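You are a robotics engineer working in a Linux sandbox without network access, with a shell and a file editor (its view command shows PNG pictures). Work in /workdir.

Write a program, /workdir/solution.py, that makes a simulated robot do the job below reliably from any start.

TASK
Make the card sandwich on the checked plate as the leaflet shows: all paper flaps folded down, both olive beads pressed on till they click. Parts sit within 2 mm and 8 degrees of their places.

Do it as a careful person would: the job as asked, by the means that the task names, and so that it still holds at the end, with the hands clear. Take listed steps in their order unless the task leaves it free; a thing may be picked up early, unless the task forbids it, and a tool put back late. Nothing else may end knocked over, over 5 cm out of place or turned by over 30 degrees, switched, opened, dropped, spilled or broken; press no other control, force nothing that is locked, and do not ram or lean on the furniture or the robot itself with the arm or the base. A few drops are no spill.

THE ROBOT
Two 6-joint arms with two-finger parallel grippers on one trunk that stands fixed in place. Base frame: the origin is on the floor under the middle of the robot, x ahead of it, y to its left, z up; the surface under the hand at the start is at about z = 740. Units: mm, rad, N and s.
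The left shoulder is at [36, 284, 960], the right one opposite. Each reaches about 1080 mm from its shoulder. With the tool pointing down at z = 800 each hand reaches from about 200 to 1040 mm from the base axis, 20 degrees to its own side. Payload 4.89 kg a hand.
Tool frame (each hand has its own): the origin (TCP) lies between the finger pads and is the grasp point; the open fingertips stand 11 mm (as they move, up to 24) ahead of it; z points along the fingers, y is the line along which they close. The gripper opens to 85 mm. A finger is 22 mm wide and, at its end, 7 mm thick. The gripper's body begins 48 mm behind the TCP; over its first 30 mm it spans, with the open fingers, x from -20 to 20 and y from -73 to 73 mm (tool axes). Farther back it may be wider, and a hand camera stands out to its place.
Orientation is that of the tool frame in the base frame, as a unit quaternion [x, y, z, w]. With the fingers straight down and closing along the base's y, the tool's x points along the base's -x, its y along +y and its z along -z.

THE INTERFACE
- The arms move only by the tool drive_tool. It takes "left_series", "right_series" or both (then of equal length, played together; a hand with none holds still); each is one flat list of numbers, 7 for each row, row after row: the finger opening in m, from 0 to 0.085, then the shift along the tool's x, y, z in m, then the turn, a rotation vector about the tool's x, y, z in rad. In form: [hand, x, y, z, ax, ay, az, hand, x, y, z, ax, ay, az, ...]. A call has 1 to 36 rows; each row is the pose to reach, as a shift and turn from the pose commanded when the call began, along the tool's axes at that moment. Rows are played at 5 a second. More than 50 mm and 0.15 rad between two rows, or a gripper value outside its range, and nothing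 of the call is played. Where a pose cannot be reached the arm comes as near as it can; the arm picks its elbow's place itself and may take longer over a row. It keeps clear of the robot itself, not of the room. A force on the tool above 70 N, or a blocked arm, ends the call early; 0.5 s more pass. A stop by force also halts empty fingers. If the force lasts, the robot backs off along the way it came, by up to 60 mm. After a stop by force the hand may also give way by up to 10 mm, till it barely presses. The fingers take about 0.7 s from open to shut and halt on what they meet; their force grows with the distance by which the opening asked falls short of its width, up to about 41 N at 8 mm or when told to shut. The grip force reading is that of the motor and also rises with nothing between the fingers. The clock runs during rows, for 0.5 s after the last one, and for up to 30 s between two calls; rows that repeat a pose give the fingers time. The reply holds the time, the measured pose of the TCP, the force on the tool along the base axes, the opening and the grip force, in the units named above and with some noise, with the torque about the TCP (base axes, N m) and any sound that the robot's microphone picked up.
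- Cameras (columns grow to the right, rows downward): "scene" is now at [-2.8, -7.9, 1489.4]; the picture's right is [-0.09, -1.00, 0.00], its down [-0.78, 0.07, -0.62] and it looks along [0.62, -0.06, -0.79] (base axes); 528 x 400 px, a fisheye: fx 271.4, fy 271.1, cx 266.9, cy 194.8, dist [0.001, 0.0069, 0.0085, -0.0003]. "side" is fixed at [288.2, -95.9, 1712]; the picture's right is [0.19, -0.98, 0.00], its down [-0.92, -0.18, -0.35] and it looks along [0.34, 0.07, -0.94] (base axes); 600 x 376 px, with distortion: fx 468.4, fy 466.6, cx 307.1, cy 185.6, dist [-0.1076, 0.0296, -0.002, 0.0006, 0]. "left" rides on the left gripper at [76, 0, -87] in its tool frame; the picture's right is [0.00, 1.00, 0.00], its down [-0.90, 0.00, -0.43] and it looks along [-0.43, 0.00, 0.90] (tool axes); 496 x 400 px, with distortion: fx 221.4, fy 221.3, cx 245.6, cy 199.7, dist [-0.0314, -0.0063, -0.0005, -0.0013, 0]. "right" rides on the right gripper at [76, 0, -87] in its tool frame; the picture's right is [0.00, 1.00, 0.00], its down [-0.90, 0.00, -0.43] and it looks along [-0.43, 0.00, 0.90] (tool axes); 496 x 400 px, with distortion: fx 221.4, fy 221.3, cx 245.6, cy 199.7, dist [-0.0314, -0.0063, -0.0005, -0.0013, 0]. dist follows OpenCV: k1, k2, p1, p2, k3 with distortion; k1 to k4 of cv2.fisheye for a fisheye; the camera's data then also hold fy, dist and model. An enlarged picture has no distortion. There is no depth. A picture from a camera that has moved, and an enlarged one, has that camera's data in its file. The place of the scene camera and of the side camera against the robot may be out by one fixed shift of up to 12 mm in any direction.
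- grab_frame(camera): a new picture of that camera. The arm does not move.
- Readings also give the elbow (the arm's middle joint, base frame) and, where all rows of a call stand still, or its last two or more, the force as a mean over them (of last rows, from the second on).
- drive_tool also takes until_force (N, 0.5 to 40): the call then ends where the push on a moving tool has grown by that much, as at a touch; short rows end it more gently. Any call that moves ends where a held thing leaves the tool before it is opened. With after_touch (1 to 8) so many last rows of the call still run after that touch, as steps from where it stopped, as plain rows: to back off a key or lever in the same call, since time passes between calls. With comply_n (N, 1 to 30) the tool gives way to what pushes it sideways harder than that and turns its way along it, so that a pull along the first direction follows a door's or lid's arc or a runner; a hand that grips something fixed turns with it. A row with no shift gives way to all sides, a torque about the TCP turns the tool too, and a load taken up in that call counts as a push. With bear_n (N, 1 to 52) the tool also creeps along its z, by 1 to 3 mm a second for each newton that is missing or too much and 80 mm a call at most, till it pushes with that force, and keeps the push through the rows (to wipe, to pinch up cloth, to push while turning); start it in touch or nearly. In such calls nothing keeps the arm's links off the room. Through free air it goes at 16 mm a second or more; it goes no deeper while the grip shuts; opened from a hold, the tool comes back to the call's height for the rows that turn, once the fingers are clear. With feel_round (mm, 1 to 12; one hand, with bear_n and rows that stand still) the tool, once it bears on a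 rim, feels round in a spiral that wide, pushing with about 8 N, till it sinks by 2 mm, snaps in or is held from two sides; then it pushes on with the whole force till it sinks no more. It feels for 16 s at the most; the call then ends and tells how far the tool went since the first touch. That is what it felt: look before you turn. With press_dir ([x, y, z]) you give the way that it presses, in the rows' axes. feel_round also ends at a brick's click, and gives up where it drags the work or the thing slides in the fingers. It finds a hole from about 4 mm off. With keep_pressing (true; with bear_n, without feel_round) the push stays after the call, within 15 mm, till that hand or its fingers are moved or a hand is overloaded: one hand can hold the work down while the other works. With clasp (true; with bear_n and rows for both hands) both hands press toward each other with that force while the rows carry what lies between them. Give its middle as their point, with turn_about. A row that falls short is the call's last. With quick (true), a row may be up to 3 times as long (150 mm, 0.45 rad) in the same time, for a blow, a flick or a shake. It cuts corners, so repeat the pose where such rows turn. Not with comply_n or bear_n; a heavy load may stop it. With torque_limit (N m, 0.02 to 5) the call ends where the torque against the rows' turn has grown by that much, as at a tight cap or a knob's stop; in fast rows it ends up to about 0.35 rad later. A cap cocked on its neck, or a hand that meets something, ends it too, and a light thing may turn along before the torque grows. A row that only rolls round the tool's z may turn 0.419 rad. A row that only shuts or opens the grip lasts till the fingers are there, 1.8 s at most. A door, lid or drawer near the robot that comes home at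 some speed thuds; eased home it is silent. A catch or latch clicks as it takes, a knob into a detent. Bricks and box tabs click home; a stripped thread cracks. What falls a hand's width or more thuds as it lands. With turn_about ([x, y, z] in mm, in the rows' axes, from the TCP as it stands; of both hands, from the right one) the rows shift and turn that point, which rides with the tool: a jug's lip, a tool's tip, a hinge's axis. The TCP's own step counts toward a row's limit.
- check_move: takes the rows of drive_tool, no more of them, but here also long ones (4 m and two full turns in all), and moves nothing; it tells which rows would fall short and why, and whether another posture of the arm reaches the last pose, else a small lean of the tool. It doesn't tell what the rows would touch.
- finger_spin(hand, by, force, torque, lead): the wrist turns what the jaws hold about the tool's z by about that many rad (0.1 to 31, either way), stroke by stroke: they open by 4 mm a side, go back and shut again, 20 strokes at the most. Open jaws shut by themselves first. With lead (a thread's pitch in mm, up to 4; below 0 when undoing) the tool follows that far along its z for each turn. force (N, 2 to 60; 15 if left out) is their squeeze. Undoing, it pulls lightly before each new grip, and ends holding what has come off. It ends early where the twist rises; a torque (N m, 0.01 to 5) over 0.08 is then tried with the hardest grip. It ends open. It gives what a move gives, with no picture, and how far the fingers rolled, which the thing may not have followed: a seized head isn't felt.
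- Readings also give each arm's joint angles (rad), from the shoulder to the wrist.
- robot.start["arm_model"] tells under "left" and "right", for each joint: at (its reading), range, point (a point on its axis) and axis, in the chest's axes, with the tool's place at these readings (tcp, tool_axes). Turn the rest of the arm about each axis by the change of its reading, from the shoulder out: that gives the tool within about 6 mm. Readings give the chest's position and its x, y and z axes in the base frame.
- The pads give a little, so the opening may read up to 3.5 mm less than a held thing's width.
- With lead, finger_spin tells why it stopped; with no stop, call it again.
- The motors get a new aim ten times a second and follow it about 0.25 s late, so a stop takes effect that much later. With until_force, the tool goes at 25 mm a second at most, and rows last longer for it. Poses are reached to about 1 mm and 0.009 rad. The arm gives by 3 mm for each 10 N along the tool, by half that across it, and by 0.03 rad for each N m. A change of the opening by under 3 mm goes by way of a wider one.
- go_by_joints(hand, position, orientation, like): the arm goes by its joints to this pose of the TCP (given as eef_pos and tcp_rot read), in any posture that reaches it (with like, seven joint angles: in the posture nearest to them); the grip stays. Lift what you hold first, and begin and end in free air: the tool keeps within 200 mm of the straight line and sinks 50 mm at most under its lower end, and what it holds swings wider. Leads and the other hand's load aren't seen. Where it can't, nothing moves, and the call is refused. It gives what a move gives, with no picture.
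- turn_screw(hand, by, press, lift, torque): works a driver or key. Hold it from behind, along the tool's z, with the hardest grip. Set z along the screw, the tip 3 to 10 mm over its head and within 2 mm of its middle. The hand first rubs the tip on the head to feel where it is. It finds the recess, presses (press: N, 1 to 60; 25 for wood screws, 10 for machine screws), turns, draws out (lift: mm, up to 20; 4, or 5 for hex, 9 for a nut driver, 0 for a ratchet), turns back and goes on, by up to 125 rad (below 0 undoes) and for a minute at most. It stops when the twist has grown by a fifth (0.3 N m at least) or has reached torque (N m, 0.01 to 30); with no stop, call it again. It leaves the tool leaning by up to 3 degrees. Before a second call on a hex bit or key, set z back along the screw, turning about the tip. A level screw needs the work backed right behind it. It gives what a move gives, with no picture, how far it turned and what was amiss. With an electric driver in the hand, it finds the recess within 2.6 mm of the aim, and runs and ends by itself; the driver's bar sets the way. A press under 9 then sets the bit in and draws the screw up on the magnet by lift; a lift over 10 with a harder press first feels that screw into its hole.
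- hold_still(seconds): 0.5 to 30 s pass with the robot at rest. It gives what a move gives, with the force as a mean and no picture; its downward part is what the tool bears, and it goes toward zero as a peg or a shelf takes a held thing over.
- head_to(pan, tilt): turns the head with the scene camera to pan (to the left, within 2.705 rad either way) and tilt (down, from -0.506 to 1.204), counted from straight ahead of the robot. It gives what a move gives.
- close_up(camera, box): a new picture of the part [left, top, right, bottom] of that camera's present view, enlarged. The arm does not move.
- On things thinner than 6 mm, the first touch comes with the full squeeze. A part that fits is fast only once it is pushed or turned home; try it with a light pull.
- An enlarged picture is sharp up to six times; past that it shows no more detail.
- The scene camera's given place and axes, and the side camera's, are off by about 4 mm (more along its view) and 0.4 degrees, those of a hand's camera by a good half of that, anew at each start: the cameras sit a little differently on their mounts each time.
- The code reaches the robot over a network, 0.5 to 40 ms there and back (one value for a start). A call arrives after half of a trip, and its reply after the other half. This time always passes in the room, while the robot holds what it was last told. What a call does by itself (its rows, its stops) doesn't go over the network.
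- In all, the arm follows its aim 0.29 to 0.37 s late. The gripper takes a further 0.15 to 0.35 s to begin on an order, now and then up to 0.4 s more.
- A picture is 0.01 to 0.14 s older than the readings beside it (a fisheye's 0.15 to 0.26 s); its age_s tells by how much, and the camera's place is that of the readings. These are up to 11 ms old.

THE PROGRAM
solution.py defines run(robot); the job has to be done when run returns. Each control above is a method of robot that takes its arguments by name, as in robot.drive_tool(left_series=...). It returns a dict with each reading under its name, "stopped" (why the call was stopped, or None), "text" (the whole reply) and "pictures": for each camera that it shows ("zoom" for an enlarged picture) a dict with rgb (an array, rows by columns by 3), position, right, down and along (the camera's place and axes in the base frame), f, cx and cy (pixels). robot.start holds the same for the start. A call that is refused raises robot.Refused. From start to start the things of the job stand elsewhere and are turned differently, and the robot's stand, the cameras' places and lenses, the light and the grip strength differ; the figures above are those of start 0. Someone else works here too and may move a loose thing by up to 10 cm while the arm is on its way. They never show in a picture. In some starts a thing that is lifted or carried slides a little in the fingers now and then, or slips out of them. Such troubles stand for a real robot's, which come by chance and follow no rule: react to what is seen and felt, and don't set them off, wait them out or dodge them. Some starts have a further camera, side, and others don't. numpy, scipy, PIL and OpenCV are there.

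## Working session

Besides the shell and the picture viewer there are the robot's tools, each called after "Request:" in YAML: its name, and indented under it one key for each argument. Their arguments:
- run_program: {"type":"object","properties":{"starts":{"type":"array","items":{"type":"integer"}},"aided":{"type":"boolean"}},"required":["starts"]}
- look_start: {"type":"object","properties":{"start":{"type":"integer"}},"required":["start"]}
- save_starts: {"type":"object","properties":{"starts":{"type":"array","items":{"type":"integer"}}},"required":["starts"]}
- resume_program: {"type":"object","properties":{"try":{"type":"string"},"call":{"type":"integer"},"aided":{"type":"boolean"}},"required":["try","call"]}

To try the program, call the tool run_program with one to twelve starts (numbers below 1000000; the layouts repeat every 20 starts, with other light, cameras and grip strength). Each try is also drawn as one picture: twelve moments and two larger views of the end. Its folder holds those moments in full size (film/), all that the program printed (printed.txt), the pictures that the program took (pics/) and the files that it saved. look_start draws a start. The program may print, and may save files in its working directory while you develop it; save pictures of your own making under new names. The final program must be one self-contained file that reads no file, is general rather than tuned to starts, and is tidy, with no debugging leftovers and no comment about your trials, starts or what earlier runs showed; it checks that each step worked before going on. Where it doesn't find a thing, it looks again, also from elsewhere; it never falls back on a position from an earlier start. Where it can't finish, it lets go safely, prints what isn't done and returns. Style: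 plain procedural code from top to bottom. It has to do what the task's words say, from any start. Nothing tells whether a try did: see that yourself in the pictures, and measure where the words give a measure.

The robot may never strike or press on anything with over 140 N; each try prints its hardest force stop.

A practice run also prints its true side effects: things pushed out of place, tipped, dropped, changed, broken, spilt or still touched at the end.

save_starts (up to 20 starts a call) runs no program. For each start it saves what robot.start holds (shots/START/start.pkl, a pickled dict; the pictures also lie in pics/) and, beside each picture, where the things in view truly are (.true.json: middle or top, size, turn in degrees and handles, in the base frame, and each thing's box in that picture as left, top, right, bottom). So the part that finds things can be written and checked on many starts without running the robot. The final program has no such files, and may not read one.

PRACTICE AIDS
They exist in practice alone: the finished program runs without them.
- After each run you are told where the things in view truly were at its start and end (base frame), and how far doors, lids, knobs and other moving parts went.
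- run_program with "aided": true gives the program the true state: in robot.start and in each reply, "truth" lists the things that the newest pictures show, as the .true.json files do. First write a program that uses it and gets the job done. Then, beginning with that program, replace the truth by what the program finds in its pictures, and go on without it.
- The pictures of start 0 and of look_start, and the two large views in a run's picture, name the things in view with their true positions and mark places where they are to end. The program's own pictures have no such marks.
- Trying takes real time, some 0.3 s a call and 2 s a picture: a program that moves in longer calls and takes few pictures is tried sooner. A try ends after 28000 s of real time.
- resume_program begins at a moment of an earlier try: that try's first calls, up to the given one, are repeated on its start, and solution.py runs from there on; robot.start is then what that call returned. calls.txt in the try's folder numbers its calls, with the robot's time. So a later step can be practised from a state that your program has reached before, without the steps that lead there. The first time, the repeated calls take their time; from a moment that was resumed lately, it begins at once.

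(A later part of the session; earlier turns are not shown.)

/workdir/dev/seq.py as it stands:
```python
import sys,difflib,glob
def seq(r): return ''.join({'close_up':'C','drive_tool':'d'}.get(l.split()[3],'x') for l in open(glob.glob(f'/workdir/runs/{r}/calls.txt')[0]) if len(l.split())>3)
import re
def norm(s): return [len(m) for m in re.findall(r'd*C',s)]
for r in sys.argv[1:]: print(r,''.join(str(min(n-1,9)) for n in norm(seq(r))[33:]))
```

View /workdir/runs/050_start150/film.png

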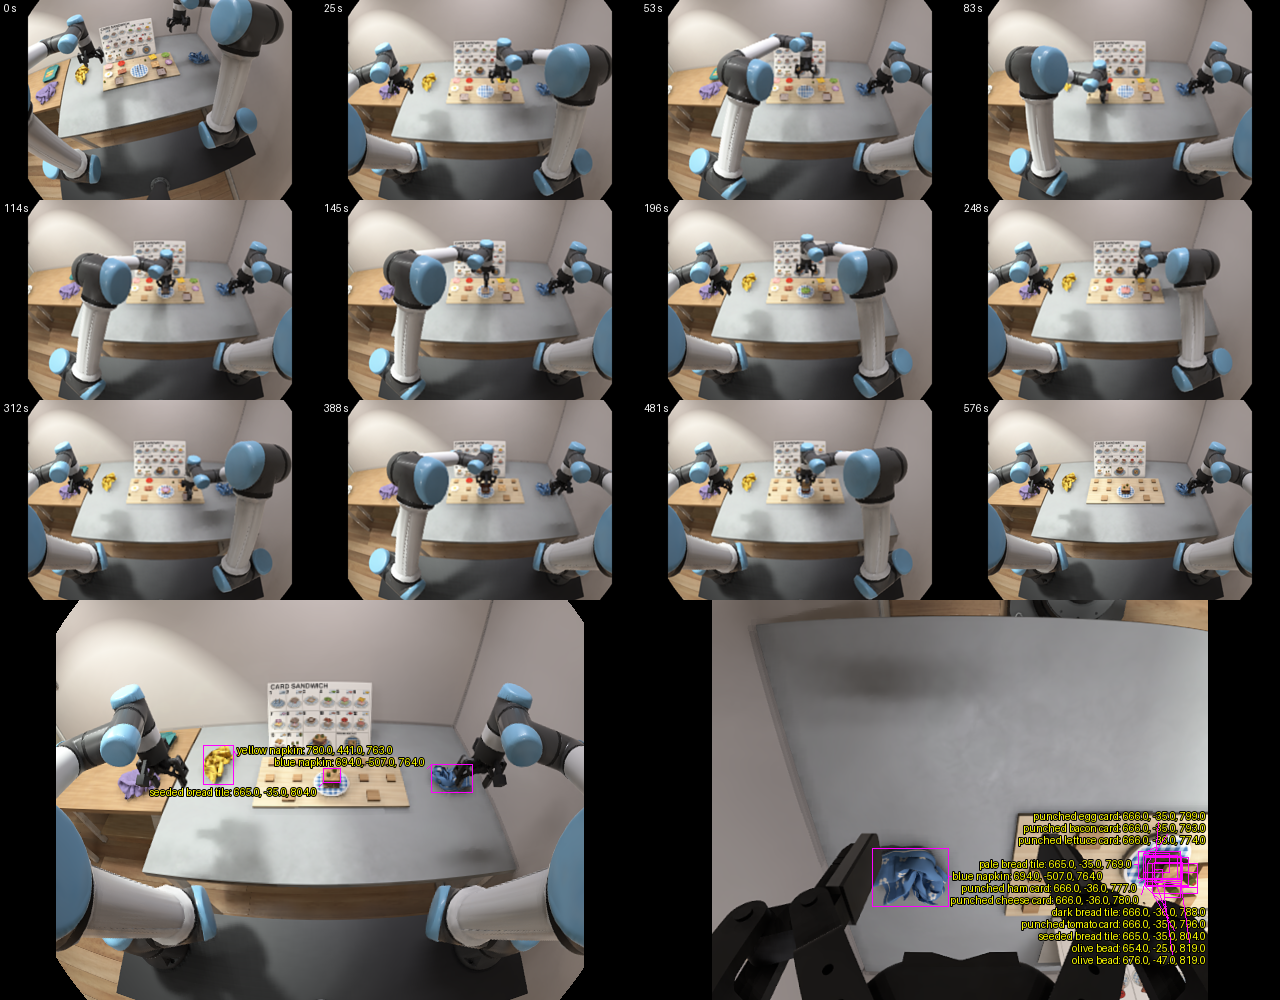

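Request:
run_program:
  starts: [158,159,160,161,162,163,164,165,166,167]

```text
start 158: the program ran to its end; ended at 558 s after 352 calls; force stops 0; side effects: none; picture: runs/051_start158/film.png
truly, at the start (base frame, mm): pale bread tile middle [557.0, 115.0, 767.0], turned -90.0 degrees; punched lettuce card middle [733.0, -265.0, 766.0], turned -86.0 degrees; punched ham card middle [733.0, 195.0, 766.0], turned -96.0 degrees; punched cheese card middle [733.0, -160.0, 766.0], turned -82.0 degrees; punched onion card middle [645.0, -265.0, 766.0], turned -93.0 degrees; dark bread tile middle [557.0, -185.0, 767.0], turned -90.0 degrees; punched bacon card middle [645.0, 90.0, 766.0], turned -86.0 degrees; punched tomato card middle [733.0, 90.0, 766.0], turned -96.0 degrees; punched egg card middle [645.0, 195.0, 766.0], turned -82.0 degrees; seeded bread tile middle [645.0, -160.0, 767.0], turned -90.0 degrees; olive bead middle [822.0, 200.0, 750.0], turned -17.0 degrees; olive bead middle [488.0, -186.0, 750.0], turned -81.0 degrees; dark bread tile right flap middle [557.0, -216.0, 775.0], turned to 67.0 degrees (shut 180.0, open 0.0); dark bread tile far flap middle [589.0, -185.0, 775.0], turned to 64.0 degrees (shut 180.0, open 0.0); pale bread tile left flap middle [557.0, 145.0, 775.0], turned to 70.0 degrees (shut 180.0, open 0.0); dark bread tile near flap middle [524.0, -185.0, 775.0], turned to 60.0 degrees (shut 180.0, open 0.0)
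truly, at the end (base frame, mm): pale bread tile middle [615.0, -34.0, 769.0], turned -90.0 degrees; punched lettuce card middle [615.0, -34.0, 774.0], turned -90.0 degrees; punched ham card middle [615.0, -34.0, 777.0], turned -90.0 degrees; punched cheese card middle [615.0, -34.0, 780.0], turned -90.0 degrees; punched onion card middle [615.0, -34.0, 783.0], turned -90.0 degrees; dark bread tile middle [614.0, -34.0, 788.0], turned -90.0 degrees; punched bacon card middle [615.0, -35.0, 793.0], turned -90.0 degrees; punched tomato card middle [614.0, -34.0, 796.0], turned -90.0 degrees; punched egg card middle [614.0, -34.0, 799.0], turned -90.0 degrees; seeded bread tile middle [615.0, -34.0, 804.0], turned -89.0 degrees; olive bead middle [626.0, -45.0, 819.0], turned -64.0 degrees; olive bead middle [604.0, -23.0, 819.0], turned -105.0 degrees; blue napkin middle [644.0, -508.0, 764.0], its own corners [[699.0, -451.0, 779.0], [635.0, -461.0, 753.0], [592.0, -610.0, 773.0], [722.0, -535.0, 754.0]], 25% lying open; yellow napkin middle [731.0, 440.0, 763.0], its own corners [[683.0, 455.0, 740.0], [653.0, 406.0, 792.0], [830.0, 419.0, 768.0], [771.0, 405.0, 740.0]], 20% lying open
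truly, parts that move: dark bread tile right flap turns from 180 (shut) to 0 (open) degrees: 67 at the start, 66.9 to 180 on the way, 180 at the end; dark bread tile far flap turns from 180 (shut) to 0 (open) degrees: 64 at the start, 64 to 180 on the way, 180 at the end; pale bread tile left flap turns from 180 (shut) to 0 (open) degrees: 70 at the start, 69.9 to 180 on the way, 180 at the end; dark bread tile near flap turns from 180 (shut) to 0 (open) degrees: 60 at the start, 60 to 180 on the way, 180 at the end; dark bread tile left flap turns from 180 (shut) to 0 (open) degrees: 70 at the start, 69.8 to 180 on the way, 180 at the end; pale bread tile right flap turns from 180 (shut) to 0 (open) degrees: 67 at the start, 67 to 180 on the way, 180 at the end; pale bread tile near flap turns from 180 (shut) to 0 (open) degrees: 60 at the start, 60 to 180 on the way, 180 at the end; pale bread tile far flap turns from 180 (shut) to 0 (open) degrees: 64 at the start, 64 to 180 on the way, 180 at the end

start 159: the program ran to its end; ended at 608 s after 377 calls; force stops 0; side effects: none; picture: runs/051_start159/film.png
truly, at the start (base frame, mm): pale bread tile middle [557.0, 165.0, 767.0], turned -90.0 degrees; punched lettuce card middle [733.0, -215.0, 766.0], turned -86.0 degrees; punched ham card middle [733.0, 245.0, 766.0], turned -96.0 degrees; punched cheese card middle [733.0, -110.0, 766.0], turned -82.0 degrees; punched onion card middle [645.0, -215.0, 766.0], turned -93.0 degrees; dark bread tile middle [557.0, -135.0, 767.0], turned -90.0 degrees; punched bacon card middle [645.0, 140.0, 766.0], turned -86.0 degrees; punched tomato card middle [733.0, 140.0, 766.0], turned -96.0 degrees; punched egg card middle [645.0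, 245.0, 766.0], turned -82.0 degrees; seeded bread tile middle [645.0, -110.0, 767.0], turned -90.0 degrees; olive bead middle [461.0, 73.0, 748.0], turned 63.0 degrees; olive bead middle [768.0, -305.0, 750.0], turned -103.0 degrees; dark bread tile right flap middle [557.0, -166.0, 775.0], turned to 67.0 degrees (shut 180.0, open 0.0); dark bread tile near flap middle [524.0, -135.0, 775.0], turned to 60.0 degrees (shut 180.0, open 0.0); dark bread tile far flap middle [589.0, -135.0, 775.0], turned to 64.0 degrees (shut 180.0, open 0.0); pale bread tile left flap middle [557.0, 195.0, 775.0], turned to 70.0 degrees (shut 180.0, open 0.0)
truly, at the end (base frame, mm): pale bread tile middle [613.0, 15.0, 769.0], turned -90.0 degrees; punched lettuce card middle [614.0, 15.0, 774.0], turned -90.0 degrees; punched ham card middle [614.0, 16.0, 777.0], turned -90.0 degrees; punched cheese card middle [615.0, 15.0, 780.0], turned -91.0 degrees; punched onion card middle [614.0, 15.0, 783.0], turned -90.0 degrees; dark bread tile middle [614.0, 15.0, 788.0], turned -90.0 degrees; punched bacon card middle [614.0, 16.0, 793.0], turned -90.0 degrees; punched tomato card middle [614.0, 16.0, 796.0], turned -91.0 degrees; punched egg card middle [615.0, 16.0, 799.0], turned -91.0 degrees; seeded bread tile middle [614.0, 16.0, 804.0], turned -91.0 degrees; olive bead middle [603.0, 27.0, 819.0], turned 68.0 degrees; olive bead middle [625.0, 5.0, 819.0], turned -150.0 degrees; blue napkin middle [644.0, -458.0, 764.0], its own corners [[699.0, -401.0, 779.0], [635.0, -411.0, 753.0], [592.0, -560.0, 773.0], [722.0, -485.0, 754.0]], 25% lying open; yellow napkin middle [731.0, 490.0, 763.0], its own corners [[683.0, 505.0, 740.0], [653.0, 456.0, 792.0], [830.0, 469.0, 768.0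], [771.0, 455.0, 740.0]], 20% lying open
truly, parts that move: dark bread tile right flap turns from 180 (shut) to 0 (open) degrees: 67 at the start, 66.9 to 180 on the way, 180 at the end; dark bread tile near flap turns from 180 (shut) to 0 (open) degrees: 60 at the start, 60 to 180 on the way, 180 at the end; dark bread tile far flap turns from 180 (shut) to 0 (open) degrees: 64 at the start, 64 to 180 on the way, 180 at the end; pale bread tile left flap turns from 180 (shut) to 0 (open) degrees: 70 at the start, 69.9 to 180 on the way, 180 at the end; dark bread tile left flap turns from 180 (shut) to 0 (open) degrees: 70 at the start, 69.8 to 180 on the way, 180 at the end; pale bread tile near flap turns from 180 (shut) to 0 (open) degrees: 60 at the start, 60 to 180 on the way, 180 at the end; pale bread tile right flap turns from 180 (shut) to 0 (open) degrees: 67 at the start, 67 to 180 on the way, 180 at the end; pale bread tile far flap turns from 180 (shut) to 0 (open) degrees: 64 at the start, 64 to 180 on the way, 180 at the end

start 160: the program ran to its end; ended at 720 s after 469 calls; force stops 0; side effects: none; picture: runs/051_start160/film.png
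truly, at the start (base frame, mm): pale bread tile middle [557.0, 115.0, 767.0], turned -90.0 degrees; punched lettuce card middle [733.0, -265.0, 766.0], turned -86.0 degrees; punched ham card middle [733.0, 195.0, 766.0], turned -96.0 degrees; punched cheese card middle [733.0, -160.0, 766.0], turned -82.0 degrees; punched onion card middle [645.0, -265.0, 766.0], turned -93.0 degrees; dark bread tile middle [557.0, -185.0, 767.0], turned -90.0 degrees; punched bacon card middle [645.0, 90.0, 766.0], turned -86.0 degrees; punched tomato card middle [733.0, 90.0, 766.0], turned -96.0 degrees; punched egg card middle [645.0, 195.0, 766.0], turned -82.0 degrees; seeded bread tile middle [645.0, -160.0, 767.0], turned -90.0 degrees; olive bead middle [626.0, 281.0, 750.0], turned 24.0 degrees; olive bead middle [487.0, -132.0, 750.0], turned 170.0 degrees; dark bread tile right flap middle [557.0, -216.0, 775.0], turned to 67.0 degrees (shut 180.0, open 0.0); dark bread tile far flap middle [589.0, -185.0, 775.0], turned to 64.0 degrees (shut 180.0, open 0.0); dark bread tile near flap middle [524.0, -185.0, 775.0], turned to 60.0 degrees (shut 180.0, open 0.0); dark bread tile left flap middle [557.0, -155.0, 775.0], turned to 70.0 degrees (shut 180.0, open 0.0)
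truly, at the end (base frame, mm): pale bread tile middle [616.0, -36.0, 769.0], turned -89.0 degrees; punched lettuce card middle [615.0, -36.0, 774.0], turned -89.0 degrees; punched ham card middle [616.0, -36.0, 777.0], turned -89.0 degrees; punched cheese card middle [616.0, -36.0, 780.0], turned -89.0 degrees; punched onion card middle [615.0, -36.0, 783.0], turned -89.0 degrees; dark bread tile middle [616.0, -37.0, 788.0], turned -89.0 degrees; punched bacon card middle [615.0, -37.0, 793.0], turned -90.0 degrees; punched tomato card middle [616.0, -37.0, 796.0], turned -90.0 degrees; punched egg card middle [615.0, -37.0, 799.0], turned -90.0 degrees; seeded bread tile middle [615.0, -37.0, 804.0], turned -90.0 degrees; olive bead middle [626.0, -47.0, 819.0], turned 166.0 degrees; olive bead middle [604.0, -25.0, 819.0], turned 125.0 degrees; blue napkin middle [644.0, -508.0, 764.0], its own corners [[699.0, -451.0, 779.0], [635.0, -461.0, 753.0], [592.0, -610.0, 773.0], [722.0, -535.0, 754.0]], 25% lying open; yellow napkin middle [731.0, 440.0, 763.0], its own corners [[683.0, 455.0, 740.0], [653.0, 406.0, 792.0], [830.0, 419.0, 768.0], [771.0, 405.0, 740.0]], 20% lying open; dark bread tile right flap middle [616.0, -60.0, 791.0], turned to 180.0 degrees (shut 180.0, open 0.0)
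truly, parts that move: dark bread tile right flap turns from 180 (shut) to 0 (open) degrees: 67 at the start, 66.9 to 180 on the way, 180 at the end; dark bread tile far flap turns from 180 (shut) to 0 (open) degrees: 64 at the start, 64 to 180 on the way, 180 at the end; dark bread tile near flap turns from 180 (shut) to 0 (open) degrees: 60 at the start, 60 to 180 on the way, 180 at the end; dark bread tile left flap turns from 180 (shut) to 0 (open) degrees: 70 at the start, 69.8 to 180 on the way, 180 at the end; pale bread tile right flap turns from 180 (shut) to 0 (open) degrees: 67 at the start, 67 to 180 on the way, 180 at the end; pale bread tile near flap turns from 180 (shut) to 0 (open) degrees: 60 at the start, 60 to 180 on the way, 180 at the end; pale bread tile far flap turns from 180 (shut) to 0 (open) degrees: 64 at the start, 64 to 180 on the way, 180 at the end; pale bread tile left flap turns from 180 (shut) to 0 (open) degrees: 70 at the start, 69.9 to 180 on the way, 180 at the end

start 161: the program ran to its end; ended at 538 s after 353 calls; force stops 0; side effects: none; picture: runs/051_start161/film.png
truly, at the start (base frame, mm): pale bread tile middle [607.0, 115.0, 767.0], turned -90.0 degrees; punched lettuce card middle [783.0, -265.0, 766.0], turned -86.0 degrees; punched ham card middle [783.0, 195.0, 766.0], turned -96.0 degrees; punched cheese card middle [783.0, -160.0, 766.0], turned -82.0 degrees; punched onion card middle [695.0, -265.0, 766.0], turned -93.0 degrees; dark bread tile middle [607.0, -185.0, 767.0], turned -90.0 degrees; punched bacon card middle [695.0, 90.0, 766.0], turned -86.0 degrees; punched tomato card middle [783.0, 90.0, 766.0], turned -96.0 degrees; punched egg card middle [695.0, 195.0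, 766.0], turned -82.0 degrees; seeded bread tile middle [695.0, -160.0, 767.0], turned -90.0 degrees; olive bead middle [542.0, -57.0, 750.0], turned -31.0 degrees; olive bead middle [821.0, -83.0, 762.0], turned -173.0 degrees; pale bread tile left flap middle [607.0, 146.0, 775.0], turned to 70.0 degrees (shut 180.0, open 0.0); pale bread tile near flap middle [574.0, 115.0, 775.0], turned to 60.0 degrees (shut 180.0, open 0.0); blue napkin middle [694.0, -507.0, 764.0], its own corners [[749.0, -451.0, 779.0], [685.0, -461.0, 753.0], [642.0, -610.0, 773.0], [772.0, -535.0, 754.0]], 25% lying open; pale bread tile far flap middle [639.0, 115.0, 775.0], turned to 64.0 degrees (shut 180.0, open 0.0)
truly, at the end (base frame, mm): pale bread tile middle [666.0, -33.0, 769.0], turned -89.0 degrees; punched lettuce card middle [666.0, -34.0, 774.0], turned -89.0 degrees; punched ham card middle [665.0, -34.0, 777.0], turned -90.0 degrees; punched cheese card middle [665.0, -34.0, 780.0], turned -90.0 degrees; punched onion card middle [665.0, -34.0, 783.0], turned -90.0 degrees; dark bread tile middle [665.0, -34.0, 788.0], turned -90.0 degrees; punched bacon card middle [665.0, -34.0, 793.0], turned -89.0 degrees; punched tomato card middle [665.0, -34.0, 796.0], turned -89.0 degrees; punched egg card middle [666.0, -34.0, 799.0], turned -89.0 degrees; seeded bread tile middle [665.0, -33.0, 804.0], turned -90.0 degrees; olive bead middle [654.0, -23.0, 819.0], turned -76.0 degrees; olive bead middle [677.0, -45.0, 819.0], turned 156.0 degrees; blue napkin middle [694.0, -507.0, 764.0], its own corners [[749.0, -451.0, 779.0], [685.0, -461.0, 753.0], [642.0, -610.0, 773.0], [772.0, -535.0, 754.0]], 25% lying open; yellow napkin middle [780.0, 441.0, 763.0], its own corners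 [[733.0, 455.0, 740.0], [703.0, 406.0, 792.0], [880.0, 419.0, 768.0], [821.0, 405.0, 740.0]], 20% lying open
truly, parts that move: pale bread tile left flap turns from 180 (shut) to 0 (open) degrees: 70 at the start, 69.9 to 180 on the way, 180 at the end; pale bread tile near flap turns from 180 (shut) to 0 (open) degrees: 60 at the start, 60 to 180 on the way, 180 at the end; pale bread tile far flap turns from 180 (shut) to 0 (open) degrees: 64 at the start, 64 to 180 on the way, 180 at the end; dark bread tile right flap turns from 180 (shut) to 0 (open) degrees: 67 at the start, 66.9 to 180 on the way, 180 at the end; dark bread tile far flap turns from 180 (shut) to 0 (open) degrees: 64 at the start, 64 to 180 on the way, 180 at the end; dark bread tile near flap turns from 180 (shut) to 0 (open) degrees: 60 at the start, 60 to 180 on the way, 180 at the end; pale bread tile right flap turns from 180 (shut) to 0 (open) degrees: 67 at the start, 67 to 180 on the way, 180 at the end; dark bread tile left flap turns from 180 (shut) to 0 (open) degrees: 70 at the start, 69.8 to 180 on the way, 180 at the end

start 162: the program ran to its end; ended at 557 s after 351 calls; force stops 0; side effects: none; picture: runs/051_start162/film.png
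truly, at the start (base frame, mm): pale bread tile middle [657.0, 65.0, 767.0], turned -90.0 degrees; punched lettuce card middle [833.0, -315.0, 766.0], turned -86.0 degrees; punched ham card middle [833.0, 145.0, 766.0], turned -96.0 degrees; punched cheese card middle [833.0, -210.0, 766.0], turned -82.0 degrees; punched onion card middle [745.0, -315.0, 766.0], turned -93.0 degrees; dark bread tile middle [657.0, -235.0, 767.0], turned -90.0 degrees; punched bacon card middle [745.0, 40.0, 766.0], turned -86.0 degrees; punched tomato card middle [833.0, 40.0, 766.0], turned -96.0 degrees; punched egg card middle [745.0, 145.0, 766.0], turned -82.0 degrees; seeded bread tile middle [745.0, -210.0, 767.0], turned -90.0 degrees; olive bead middle [888.0, 67.0, 750.0], turned 56.0 degrees; olive bead middle [807.0, -71.0, 762.0], turned 54.0 degrees; dark bread tile right flap middle [657.0, -265.0, 775.0], turned to 67.0 degrees (shut 180.0, open 0.0); dark bread tile near flap middle [624.0, -235.0, 775.0], turned to 60.0 degrees (shut 180.0, open 0.0); dark bread tile far flap middle [690.0, -235.0, 775.0], turned to 64.0 degrees (shut 180.0, open 0.0); dark bread tile left flap middle [657.0, -204.0, 775.0], turned to 70.0 degrees (shut 180.0, open 0.0)
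truly, at the end (base frame, mm): pale bread tile middle [713.0, -84.0, 769.0], turned -90.0 degrees; punched lettuce card middle [714.0, -85.0, 774.0], turned -90.0 degrees; punched ham card middle [713.0, -85.0, 777.0], turned -90.0 degrees; punched cheese card middle [714.0, -85.0, 780.0], turned -90.0 degrees; punched onion card middle [714.0, -84.0, 783.0], turned -90.0 degrees; dark bread tile middle [713.0, -84.0, 788.0], turned -90.0 degrees; punched bacon card middle [713.0, -84.0, 793.0], turned -90.0 degrees; punched tomato card middle [713.0, -84.0, 796.0], turned -90.0 degrees; punched egg card middle [714.0, -84.0, 799.0], turned -90.0 degrees; seeded bread tile middle [714.0, -85.0, 804.0], turned -90.0 degrees; olive bead middle [724.0, -95.0, 819.0], turned 12.0 degrees; olive bead middle [702.0, -73.0, 819.0], turned -7.0 degrees; blue napkin middle [744.0, -557.0, 764.0], its own corners [[799.0, -501.0, 779.0], [735.0, -511.0, 753.0], [692.0, -660.0, 773.0], [822.0, -585.0, 754.0]], 25% lying open; yellow napkin middle [830.0, 391.0, 763.0], its own corners [[783.0, 405.0, 740.0], [753.0, 356.0, 792.0], [930.0, 369.0, 768.0], [871.0, 355.0, 740.0]], 20% lying open
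truly, parts that move: dark bread tile right flap turns from 180 (shut) to 0 (open) degrees: 67 at the start, 66.9 to 180 on the way, 180 at the end; dark bread tile near flap turns from 180 (shut) to 0 (open) degrees: 60 at the start, 60 to 180 on the way, 180 at the end; dark bread tile far flap turns from 180 (shut) to 0 (open) degrees: 64 at the start, 64 to 180 on the way, 180 at the end; dark bread tile left flap turns from 180 (shut) to 0 (open) degrees: 70 at the start, 69.8 to 180 on the way, 180 at the end; pale bread tile right flap turns from 180 (shut) to 0 (open) degrees: 67 at the start, 67 to 180 on the way, 180 at the end; pale bread tile far flap turns from 180 (shut) to 0 (open) degrees: 64 at the start, 64 to 180 on the way, 180 at the end; pale bread tile near flap turns from 180 (shut) to 0 (open) degrees: 60 at the start, 60 to 180 on the way, 180 at the end; pale bread tile left flap turns from 180 (shut) to 0 (open) degrees: 70 at the start, 69.9 to 180 on the way, 180 at the end

start 163: the program ran to its end; ended at 555 s after 359 calls; force stops 0; side effects: none; picture: runs/051_start163/film.png
truly, at the start (base frame, mm): pale bread tile middle [507.0, 215.0, 767.0], turned -90.0 degrees; punched lettuce card middle [683.0, -165.0, 766.0], turned -86.0 degrees; punched ham card middle [683.0, 295.0, 766.0], turned -96.0 degrees; punched cheese card middle [683.0, -60.0, 766.0], turned -82.0 degrees; punched onion card middle [595.0, -165.0, 766.0], turned -93.0 degrees; dark bread tile middle [507.0, -85.0, 767.0], turned -90.0 degrees; punched bacon card middle [595.0, 190.0, 766.0], turned -86.0 degrees; punched tomato card middle [683.0, 190.0, 766.0], turned -96.0 degrees; punched egg card middle [595.0, 295.0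, 766.0], turned -82.0 degrees; seeded bread tile middle [595.0, -60.0, 767.0], turned -90.0 degrees; olive bead middle [428.0, -31.0, 750.0], turned -145.0 degrees; olive bead middle [763.0, 352.0, 750.0], turned -122.0 degrees; dark bread tile right flap middle [507.0, -116.0, 775.0], turned to 67.0 degrees (shut 180.0, open 0.0); dark bread tile far flap middle [539.0, -85.0, 775.0], turned to 64.0 degrees (shut 180.0, open 0.0); dark bread tile near flap middle [474.0, -85.0, 775.0], turned to 60.0 degrees (shut 180.0, open 0.0); dark bread tile left flap middle [507.0, -55.0, 775.0], turned to 70.0 degrees (shut 180.0, open 0.0)
truly, at the end (base frame, mm): pale bread tile middle [566.0, 64.0, 769.0], turned -90.0 degrees; punched lettuce card middle [566.0, 64.0, 774.0], turned -91.0 degrees; punched ham card middle [565.0, 64.0, 777.0], turned -90.0 degrees; punched cheese card middle [565.0, 64.0, 780.0], turned -90.0 degrees; punched onion card middle [566.0, 64.0, 783.0], turned -90.0 degrees; dark bread tile middle [565.0, 64.0, 788.0], turned -91.0 degrees; punched bacon card middle [565.0, 64.0, 793.0], turned -90.0 degrees; punched tomato card middle [566.0, 64.0, 796.0], turned -91.0 degrees; punched egg card middle [566.0, 65.0, 799.0], turned -90.0 degrees; seeded bread tile middle [566.0, 64.0, 804.0], turned -90.0 degrees; olive bead middle [555.0, 75.0, 819.0], turned 170.0 degrees; olive bead middle [577.0, 53.0, 819.0], turned -168.0 degrees; blue napkin middle [594.0, -408.0, 764.0], its own corners [[649.0, -351.0, 779.0], [585.0, -361.0, 753.0], [542.0, -510.0, 773.0], [672.0, -435.0, 754.0]], 25% lying open; yellow napkin middle [681.0, 540.0, 763.0], its own corners [[633.0, 555.0, 740.0], [603.0, 506.0, 792.0], [780.0, 519.0, 768.0], [721.0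, 505.0, 740.0]], 20% lying open; dark bread tile left flap middle [565.0, 88.0, 791.0], turned to 180.0 degrees (shut 180.0, open 0.0); pale bread tile left flap middle [566.0, 87.0, 772.0], turned to 180.0 degrees (shut 180.0, open 0.0)
truly, parts that move: dark bread tile right flap turns from 180 (shut) to 0 (open) degrees: 67 at the start, 66.9 to 180 on the way, 180 at the end; dark bread tile far flap turns from 180 (shut) to 0 (open) degrees: 64 at the start, 64 to 180 on the way, 180 at the end; dark bread tile near flap turns from 180 (shut) to 0 (open) degrees: 60 at the start, 60 to 180 on the way, 180 at the end; dark bread tile left flap turns from 180 (shut) to 0 (open) degrees: 70 at the start, 69.8 to 180 on the way, 180 at the end; pale bread tile left flap turns from 180 (shut) to 0 (open) degrees: 70 at the start, 69.9 to 180 on the way, 180 at the end; pale bread tile near flap turns from 180 (shut) to 0 (open) degrees: 60 at the start, 60 to 180 on the way, 180 at the end; pale bread tile far flap turns from 180 (shut) to 0 (open) degrees: 64 at the start, 64 to 180 on the way, 180 at the end; pale bread tile right flap turns from 180 (shut) to 0 (open) degrees: 67 at the start, 67 to 180 on the way, 180 at the end

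start 164: the program ran to its end; ended at 551 s after 352 calls; force stops 0; side effects: none; picture: runs/051_start164/film.png
truly, at the start (base frame, mm): pale bread tile middle [557.0, 15.0, 767.0], turned -90.0 degrees; punched lettuce card middle [733.0, -365.0, 766.0], turned -86.0 degrees; punched ham card middle [733.0, 95.0, 766.0], turned -96.0 degrees; punched cheese card middle [733.0, -260.0, 766.0], turned -82.0 degrees; punched onion card middle [645.0, -365.0, 766.0], turned -93.0 degrees; dark bread tile middle [557.0, -285.0, 767.0], turned -90.0 degrees; punched bacon card middle [645.0, -10.0, 766.0], turned -86.0 degrees; punched tomato card middle [733.0, -10.0, 766.0], turned -96.0 degrees; punched egg card middle [645.0, 95.0, 766.0], turned -82.0 degrees; seeded bread tile middle [645.0, -260.0, 767.0], turned -90.0 degrees; olive bead middle [535.0, -43.0, 762.0], turned 54.0 degrees; olive bead middle [506.0, -203.0, 750.0], turned -106.0 degrees; pale bread tile left flap middle [557.0, 45.0, 775.0], turned to 70.0 degrees (shut 180.0, open 0.0); pale bread tile far flap middle [589.0, 15.0, 775.0], turned to 64.0 degrees (shut 180.0, open 0.0); pale bread tile near flap middle [524.0, 15.0, 775.0], turned to 60.0 degrees (shut 180.0, open 0.0); pale bread tile right flap middle [557.0, -16.0, 775.0], turned to 67.0 degrees (shut 180.0, open 0.0)
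truly, at the end (base frame, mm): pale bread tile middle [615.0, -136.0, 769.0], turned -90.0 degrees; punched lettuce card middle [616.0, -136.0, 774.0], turned -90.0 degrees; punched ham card middle [616.0, -136.0, 777.0], turned -90.0 degrees; punched cheese card middle [616.0, -135.0, 780.0], turned -90.0 degrees; punched onion card middle [616.0, -135.0, 783.0], turned -90.0 degrees; dark bread tile middle [616.0, -135.0, 788.0], turned -90.0 degrees; punched bacon card middle [615.0, -136.0, 793.0], turned -90.0 degrees; punched tomato card middle [616.0, -136.0, 796.0], turned -90.0 degrees; punched egg card middle [616.0, -136.0, 799.0], turned -90.0 degrees; seeded bread tile middle [616.0, -136.0, 804.0], turned -90.0 degrees; olive bead middle [627.0, -147.0, 819.0], turned 10.0 degrees; olive bead middle [604.0, -125.0, 819.0], turned -155.0 degrees; blue napkin middle [644.0, -608.0, 764.0], its own corners [[699.0, -551.0, 779.0], [635.0, -561.0, 753.0], [592.0, -710.0, 773.0], [722.0, -635.0, 754.0]], 25% lying open; dark bread tile right flap middle [616.0, -159.0, 791.0], turned to 180.0 degrees (shut 180.0, open 0.0); yellow napkin middle [731.0, 340.0, 763.0], its own corners [[683.0, 355.0, 740.0], [653.0, 306.0, 792.0], [830.0, 319.0, 768.0], [771.0, 305.0, 740.0]], 20% lying open; dark bread tile near flap middle [591.0, -135.0, 791.0], turned to 180.0 degrees (shut 180.0, open 0.0)
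truly, parts that move: pale bread tile left flap turns from 180 (shut) to 0 (open) degrees: 70 at the start, 69.9 to 180 on the way, 180 at the end; pale bread tile far flap turns from 180 (shut) to 0 (open) degrees: 64 at the start, 64 to 180 on the way, 180 at the end; pale bread tile near flap turns from 180 (shut) to 0 (open) degrees: 60 at the start, 60 to 180 on the way, 180 at the end; pale bread tile right flap turns from 180 (shut) to 0 (open) degrees: 67 at the start, 67 to 180 on the way, 180 at the end; dark bread tile right flap turns from 180 (shut) to 0 (open) degrees: 67 at the start, 66.9 to 180 on the way, 180 at the end; dark bread tile near flap turns from 180 (shut) to 0 (open) degrees: 60 at the start, 60 to 180 on the way, 180 at the end; dark bread tile far flap turns from 180 (shut) to 0 (open) degrees: 64 at the start, 64 to 180 on the way, 180 at the end; dark bread tile left flap turns from 180 (shut) to 0 (open) degrees: 70 at the start, 69.8 to 180 on the way, 180 at the end

start 165: the program ran to its end; ended at 601 s after 383 calls; force stops 0; side effects: none; picture: runs/051_start165/film.png
truly, at the start (base frame, mm): pale bread tile middle [657.0, 65.0, 767.0], turned -90.0 degrees; punched lettuce card middle [833.0, -315.0, 766.0], turned -86.0 degrees; punched ham card middle [833.0, 145.0, 766.0], turned -96.0 degrees; punched cheese card middle [833.0, -210.0, 766.0], turned -82.0 degrees; punched onion card middle [745.0, -315.0, 766.0], turned -93.0 degrees; dark bread tile middle [657.0, -235.0, 767.0], turned -90.0 degrees; punched bacon card middle [745.0, 40.0, 766.0], turned -86.0 degrees; punched tomato card middle [833.0, 40.0, 766.0], turned -96.0 degrees; punched egg card middle [745.0, 145.0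, 766.0], turned -82.0 degrees; seeded bread tile middle [745.0, -210.0, 767.0], turned -90.0 degrees; olive bead middle [568.0, -9.0, 750.0], turned -77.0 degrees; olive bead middle [575.0, -186.0, 748.0], turned -13.0 degrees; dark bread tile near flap middle [624.0, -235.0, 775.0], turned to 60.0 degrees (shut 180.0, open 0.0); dark bread tile right flap middle [657.0, -266.0, 775.0], turned to 67.0 degrees (shut 180.0, open 0.0); dark bread tile left flap middle [657.0, -205.0, 775.0], turned to 70.0 degrees (shut 180.0, open 0.0); pale bread tile near flap middle [624.0, 65.0, 775.0], turned to 60.0 degrees (shut 180.0, open 0.0)
truly, at the end (base frame, mm): pale bread tile middle [715.0, -85.0, 769.0], turned -90.0 degrees; punched lettuce card middle [714.0, -85.0, 774.0], turned -90.0 degrees; punched ham card middle [715.0, -85.0, 777.0], turned -90.0 degrees; punched cheese card middle [715.0, -84.0, 780.0], turned -91.0 degrees; punched onion card middle [715.0, -85.0, 783.0], turned -89.0 degrees; dark bread tile middle [714.0, -84.0, 788.0], turned -90.0 degrees; punched bacon card middle [714.0, -85.0, 793.0], turned -90.0 degrees; punched tomato card middle [714.0, -85.0, 796.0], turned -90.0 degrees; punched egg card middle [714.0, -85.0, 799.0], turned -90.0 degrees; seeded bread tile middle [714.0, -85.0, 804.0], turned -90.0 degrees; olive bead middle [704.0, -74.0, 819.0], turned -120.0 degrees; olive bead middle [726.0, -96.0, 819.0], turned 23.0 degrees; blue napkin middle [744.0, -558.0, 764.0], its own corners [[799.0, -501.0, 779.0], [735.0, -511.0, 753.0], [692.0, -660.0, 773.0], [822.0, -585.0, 754.0]], 25% lying open; yellow napkin middle [831.0, 390.0, 763.0], its own corners [[783.0, 405.0, 740.0], [753.0, 356.0, 792.0], [930.0, 369.0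, 768.0], [871.0, 355.0, 740.0]], 20% lying open
truly, parts that move: dark bread tile near flap turns from 180 (shut) to 0 (open) degrees: 60 at the start, 60 to 180 on the way, 180 at the end; dark bread tile right flap turns from 180 (shut) to 0 (open) degrees: 67 at the start, 66.9 to 180 on the way, 180 at the end; dark bread tile left flap turns from 180 (shut) to 0 (open) degrees: 70 at the start, 69.8 to 180 on the way, 180 at the end; pale bread tile near flap turns from 180 (shut) to 0 (open) degrees: 60 at the start, 60 to 180 on the way, 180 at the end; dark bread tile far flap turns from 180 (shut) to 0 (open) degrees: 64 at the start, 64 to 180 on the way, 180 at the end; pale bread tile right flap turns from 180 (shut) to 0 (open) degrees: 67 at the start, 67 to 180 on the way, 180 at the end; pale bread tile far flap turns from 180 (shut) to 0 (open) degrees: 64 at the start, 64 to 180 on the way, 180 at the end; pale bread tile left flap turns from 180 (shut) to 0 (open) degrees: 70 at the start, 69.9 to 180 on the way, 180 at the end

start 166: the program ran to its end; ended at 567 s after 351 calls; force stops 0; side effects: none; picture: runs/051_start166/film.png
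truly, at the start (base frame, mm): pale bread tile middle [657.0, 115.0, 767.0], turned -90.0 degrees; punched lettuce card middle [833.0, -265.0, 766.0], turned -86.0 degrees; punched ham card middle [833.0, 195.0, 766.0], turned -96.0 degrees; punched cheese card middle [833.0, -160.0, 766.0], turned -82.0 degrees; punched onion card middle [745.0, -265.0, 766.0], turned -93.0 degrees; dark bread tile middle [657.0, -185.0, 767.0], turned -90.0 degrees; punched bacon card middle [745.0, 90.0, 766.0], turned -86.0 degrees; punched tomato card middle [833.0, 90.0, 766.0], turned -96.0 degrees; punched egg card middle [745.0, 195.0, 766.0], turned -82.0 degrees; seeded bread tile middle [745.0, -160.0, 767.0], turned -90.0 degrees; olive bead middle [573.0, -148.0, 750.0], turned -47.0 degrees; olive bead middle [659.0, 193.0, 762.0], turned 49.0 degrees; dark bread tile near flap middle [624.0, -185.0, 775.0], turned to 60.0 degrees (shut 180.0, open 0.0); dark bread tile right flap middle [657.0, -216.0, 775.0], turned to 67.0 degrees (shut 180.0, open 0.0); dark bread tile left flap middle [657.0, -155.0, 775.0], turned to 70.0 degrees (shut 180.0, open 0.0); dark bread tile far flap middle [689.0, -185.0, 775.0], turned to 64.0 degrees (shut 180.0, open 0.0)
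truly, at the end (base frame, mm): pale bread tile middle [716.0, -35.0, 769.0], turned -90.0 degrees; punched lettuce card middle [717.0, -35.0, 774.0], turned -90.0 degrees; punched ham card middle [716.0, -35.0, 777.0], turned -91.0 degrees; punched cheese card middle [716.0, -35.0, 780.0], turned -91.0 degrees; punched onion card middle [716.0, -35.0, 783.0], turned -91.0 degrees; dark bread tile middle [717.0, -35.0, 788.0], turned -90.0 degrees; punched bacon card middle [717.0, -35.0, 793.0], turned -91.0 degrees; punched tomato card middle [717.0, -35.0, 796.0], turned -90.0 degrees; punched egg card middle [716.0, -35.0, 799.0], turned -91.0 degrees; seeded bread tile middle [716.0, -35.0, 804.0], turned -90.0 degrees; olive bead middle [705.0, -24.0, 819.0], turned -93.0 degrees; olive bead middle [727.0, -46.0, 819.0], turned 4.0 degrees; blue napkin middle [744.0, -508.0, 764.0], its own corners [[799.0, -451.0, 779.0], [735.0, -461.0, 753.0], [692.0, -610.0, 773.0], [822.0, -535.0, 754.0]], 25% lying open; yellow napkin middle [831.0, 440.0, 763.0], its own corners [[783.0, 455.0, 740.0], [753.0, 406.0, 792.0], [930.0, 419.0, 768.0], [871.0, 405.0, 740.0]], 20% lying open
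truly, parts that move: dark bread tile near flap turns from 180 (shut) to 0 (open) degrees: 60 at the start, 60 to 180 on the way, 180 at the end; dark bread tile right flap turns from 180 (shut) to 0 (open) degrees: 67 at the start, 66.9 to 180 on the way, 180 at the end; dark bread tile left flap turns from 180 (shut) to 0 (open) degrees: 70 at the start, 69.8 to 180 on the way, 180 at the end; dark bread tile far flap turns from 180 (shut) to 0 (open) degrees: 64 at the start, 64 to 180 on the way, 180 at the end; pale bread tile right flap turns from 180 (shut) to 0 (open) degrees: 67 at the start, 67 to 180 on the way, 180 at the end; pale bread tile near flap turns from 180 (shut) to 0 (open) degrees: 60 at the start, 60 to 180 on the way, 180 at the end; pale bread tile far flap turns from 180 (shut) to 0 (open) degrees: 64 at the start, 64 to 180 on the way, 180 at the end; pale bread tile left flap turns from 180 (shut) to 0 (open) degrees: 70 at the start, 69.9 to 180 on the way, 180 at the end

start 167: the program ran to its end; ended at 554 s after 351 calls; force stops 0; side effects: none; picture: runs/051_start167/film.png
truly, at the start (base frame, mm): pale bread tile middle [557.0, 15.0, 767.0], turned -90.0 degrees; punched lettuce card middle [733.0, -365.0, 766.0], turned -86.0 degrees; punched ham card middle [733.0, 95.0, 766.0], turned -96.0 degrees; punched cheese card middle [733.0, -260.0, 766.0], turned -82.0 degrees; punched onion card middle [645.0, -365.0, 766.0], turned -93.0 degrees; dark bread tile middle [557.0, -285.0, 767.0], turned -90.0 degrees; punched bacon card middle [645.0, -10.0, 766.0], turned -86.0 degrees; punched tomato card middle [733.0, -10.0, 766.0], turned -96.0 degrees; punched egg card middle [645.0, 95.0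, 766.0], turned -82.0 degrees; seeded bread tile middle [645.0, -260.0, 767.0], turned -90.0 degrees; olive bead middle [789.0, -185.0, 750.0], turned -112.0 degrees; olive bead middle [567.0, 81.0, 762.0], turned 97.0 degrees; dark bread tile right flap middle [557.0, -316.0, 775.0], turned to 67.0 degrees (shut 180.0, open 0.0); dark bread tile far flap middle [589.0, -285.0, 775.0], turned to 64.0 degrees (shut 180.0, open 0.0); yellow napkin middle [731.0, 340.0, 763.0], its own corners [[683.0, 355.0, 740.0], [653.0, 306.0, 792.0], [830.0, 319.0, 768.0], [771.0, 305.0, 740.0]], 20% lying open; dark bread tile near flap middle [524.0, -285.0, 775.0], turned to 60.0 degrees (shut 180.0, open 0.0)
truly, at the end (base frame, mm): pale bread tile middle [614.0, -135.0, 769.0], turned -89.0 degrees; punched lettuce card middle [615.0, -134.0, 774.0], turned -90.0 degrees; punched ham card middle [615.0, -134.0, 777.0], turned -90.0 degrees; punched cheese card middle [615.0, -135.0, 780.0], turned -89.0 degrees; punched onion card middle [615.0, -135.0, 783.0], turned -90.0 degrees; dark bread tile middle [615.0, -135.0, 788.0], turned -90.0 degrees; punched bacon card middle [614.0, -135.0, 793.0], turned -90.0 degrees; punched tomato card middle [615.0, -135.0, 796.0], turned -90.0 degrees; punched egg card middle [615.0, -135.0, 799.0], turned -89.0 degrees; seeded bread tile middle [615.0, -135.0, 804.0], turned -90.0 degrees; olive bead middle [626.0, -146.0, 819.0], turned -156.0 degrees; olive bead middle [604.0, -124.0, 819.0], turned 54.0 degrees; blue napkin middle [644.0, -608.0, 764.0], its own corners [[699.0, -551.0, 779.0], [635.0, -561.0, 753.0], [592.0, -710.0, 773.0], [722.0, -635.0, 754.0]], 25% lying open; yellow napkin middle [731.0, 340.0, 763.0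], its own corners [[683.0, 355.0, 740.0], [653.0, 306.0, 792.0], [830.0, 319.0, 768.0], [771.0, 305.0, 740.0]], 20% lying open; dark bread tile right flap middle [615.0, -159.0, 791.0], turned to 180.0 degrees (shut 180.0, open 0.0); dark bread tile near flap middle [590.0, -135.0, 791.0], turned to 180.0 degrees (shut 180.0, open 0.0)
truly, parts that move: dark bread tile right flap turns from 180 (shut) to 0 (open) degrees: 67 at the start, 66.9 to 180 on the way, 180 at the end; dark bread tile far flap turns from 180 (shut) to 0 (open) degrees: 64 at the start, 64 to 180 on the way, 180 at the end; dark bread tile near flap turns from 180 (shut) to 0 (open) degrees: 60 at the start, 60 to 180 on the way, 180 at the end; dark bread tile left flap turns from 180 (shut) to 0 (open) degrees: 70 at the start, 69.8 to 180 on the way, 180 at the end; pale bread tile right flap turns from 180 (shut) to 0 (open) degrees: 67 at the start, 67 to 180 on the way, 180 at the end; pale bread tile far flap turns from 180 (shut) to 0 (open) degrees: 64 at the start, 64 to 180 on the way, 180 at the end; pale bread tile near flap turns from 180 (shut) to 0 (open) degrees: 60 at the start, 60 to 180 on the way, 180 at the end; pale bread tile left flap turns from 180 (shut) to 0 (open) degrees: 70 at the start, 69.9 to 180 on the way, 180 at the end
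```

```bash
cd /workdir; cat runs/051_*/printed.txt | wc -c; python dev/seq.py $(cd runs; ls -d 051_*); cat dev/bp3.py; cat dev/bp4.py; ls runs/051_start160/pics | grep -c png; grep -v "close_up$\|drive_tool$" runs/051_start160/calls.txt | cut -c1-140 | head -40
```

```text
0
051_start158 2123106254212310621231062123106112310611231062542123106112310611231062123105111247111112481
051_start159 212310625421231062123106212310611231061123106254212310611231061123106212310521128124612712112561
051_start160 2123106254212310621231062123106112310611231062542123106112310611231052123105111249111127111100000000200000000211241124112911281242251281
051_start161 212310625421231062123106212310611231061123106254212310611231061123106212310611124812112481
051_start162 212310625421231062123106212310611231061123106254212310611231061123106212310521124711112481
051_start163 212310625421231062123106212310611231030611231062542123106112310611231062123105111248111112581
051_start164 212310625421231062123106212310611231061123106254212310611231061123106212310511124911112481
051_start165 21231062542123106212310621231061123106112310625421231061123106112310621231052112471211281242251281
051_start166 212310625421231062123106212310611231061123106254212310611231061123105212310511124811112491
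051_start167 212310625421231062123106212310611231061123106254212310611231061123106212310521124812112461
import glob,cv2,sys,numpy as np,os
fs=[f for f in sorted(glob.glob(f'/workdir/runs/{sys.argv[1]}/pics/*zoom.png')) if int(sys.argv[2])<=int(os.path.basename(f)[:3])<=int(sys.argv[3])]
w=int(sys.argv[4]); c=int(sys.argv[5]); ims=[]
for f in fs:
    i=cv2.resize(cv2.imread(f),(w,w*4//5),interpolation=cv2.INTER_AREA); i=(255*(i/255)**0.7).astype('u1'); cv2.putText(i,os.path.basename(f)[:3],(2,14),0,0.5,(0,0,255),1); ims.append(i)
while len(ims)%c: ims.append(ims[0]*0)
cv2.imwrite('m.png',np.vstack([np.hstack(ims[k:k+c]) for k in range(0,len(ims),c)]))
import glob,cv2,sys,numpy as np,os
w=int(sys.argv[1]); c=int(sys.argv[2]); ims=[]
for a in sys.argv[3:]:
    r,i,j=a.split(':')
    for f in sorted(glob.glob(f'/workdir/runs/{r}/pics/*zoom.png'))[29+int(i):29+int(j)]:
        m=cv2.resize(cv2.imread(f),(w,w*4//5),interpolation=cv2.INTER_AREA); m=(255*(m/255)**0.7).astype('u1'); cv2.putText(m,r[-3:]+':'+os.path.basename(f)[:3],(2,14),0,0.5,(0,0,255),1); ims.append(m)
    while len(ims)%c: ims.append(ims[0]*0)
cv2.imwrite('m.png',np.vstack([np.hstack(ims[k:k+c]) for k in range(0,len(ims),c)]))
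175
1 0.0 s grab_frame
2 0.1 s grab_frame
5 5.4 s head_to
6 6.4 s hold_still
```

```bash
cd /workdir/dev; sed -i 's/29+int/33+int/g' bp4.py; python bp4.py 160 8 051_start160:76:92 051_start160:110:140
```

```text
(no output)
```

View /workdir/dev/m.png

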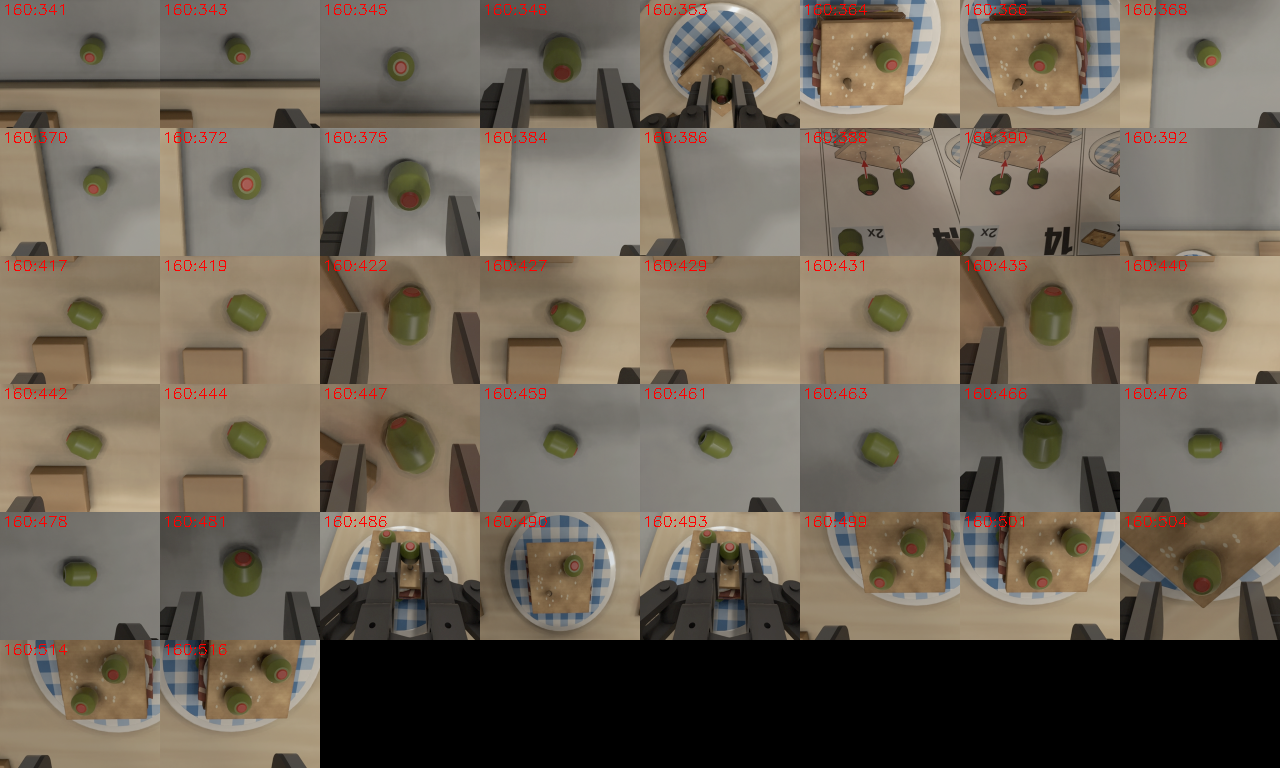

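```bash
cd /workdir/dev; python bp4.py 160 8 050_start150:6:14 050_start154:50:58 050_start151:59:67 051_start163:33:41 051_start165:89:97; cmp ../solution.py final_050.py && echo same
```

```text
same
```

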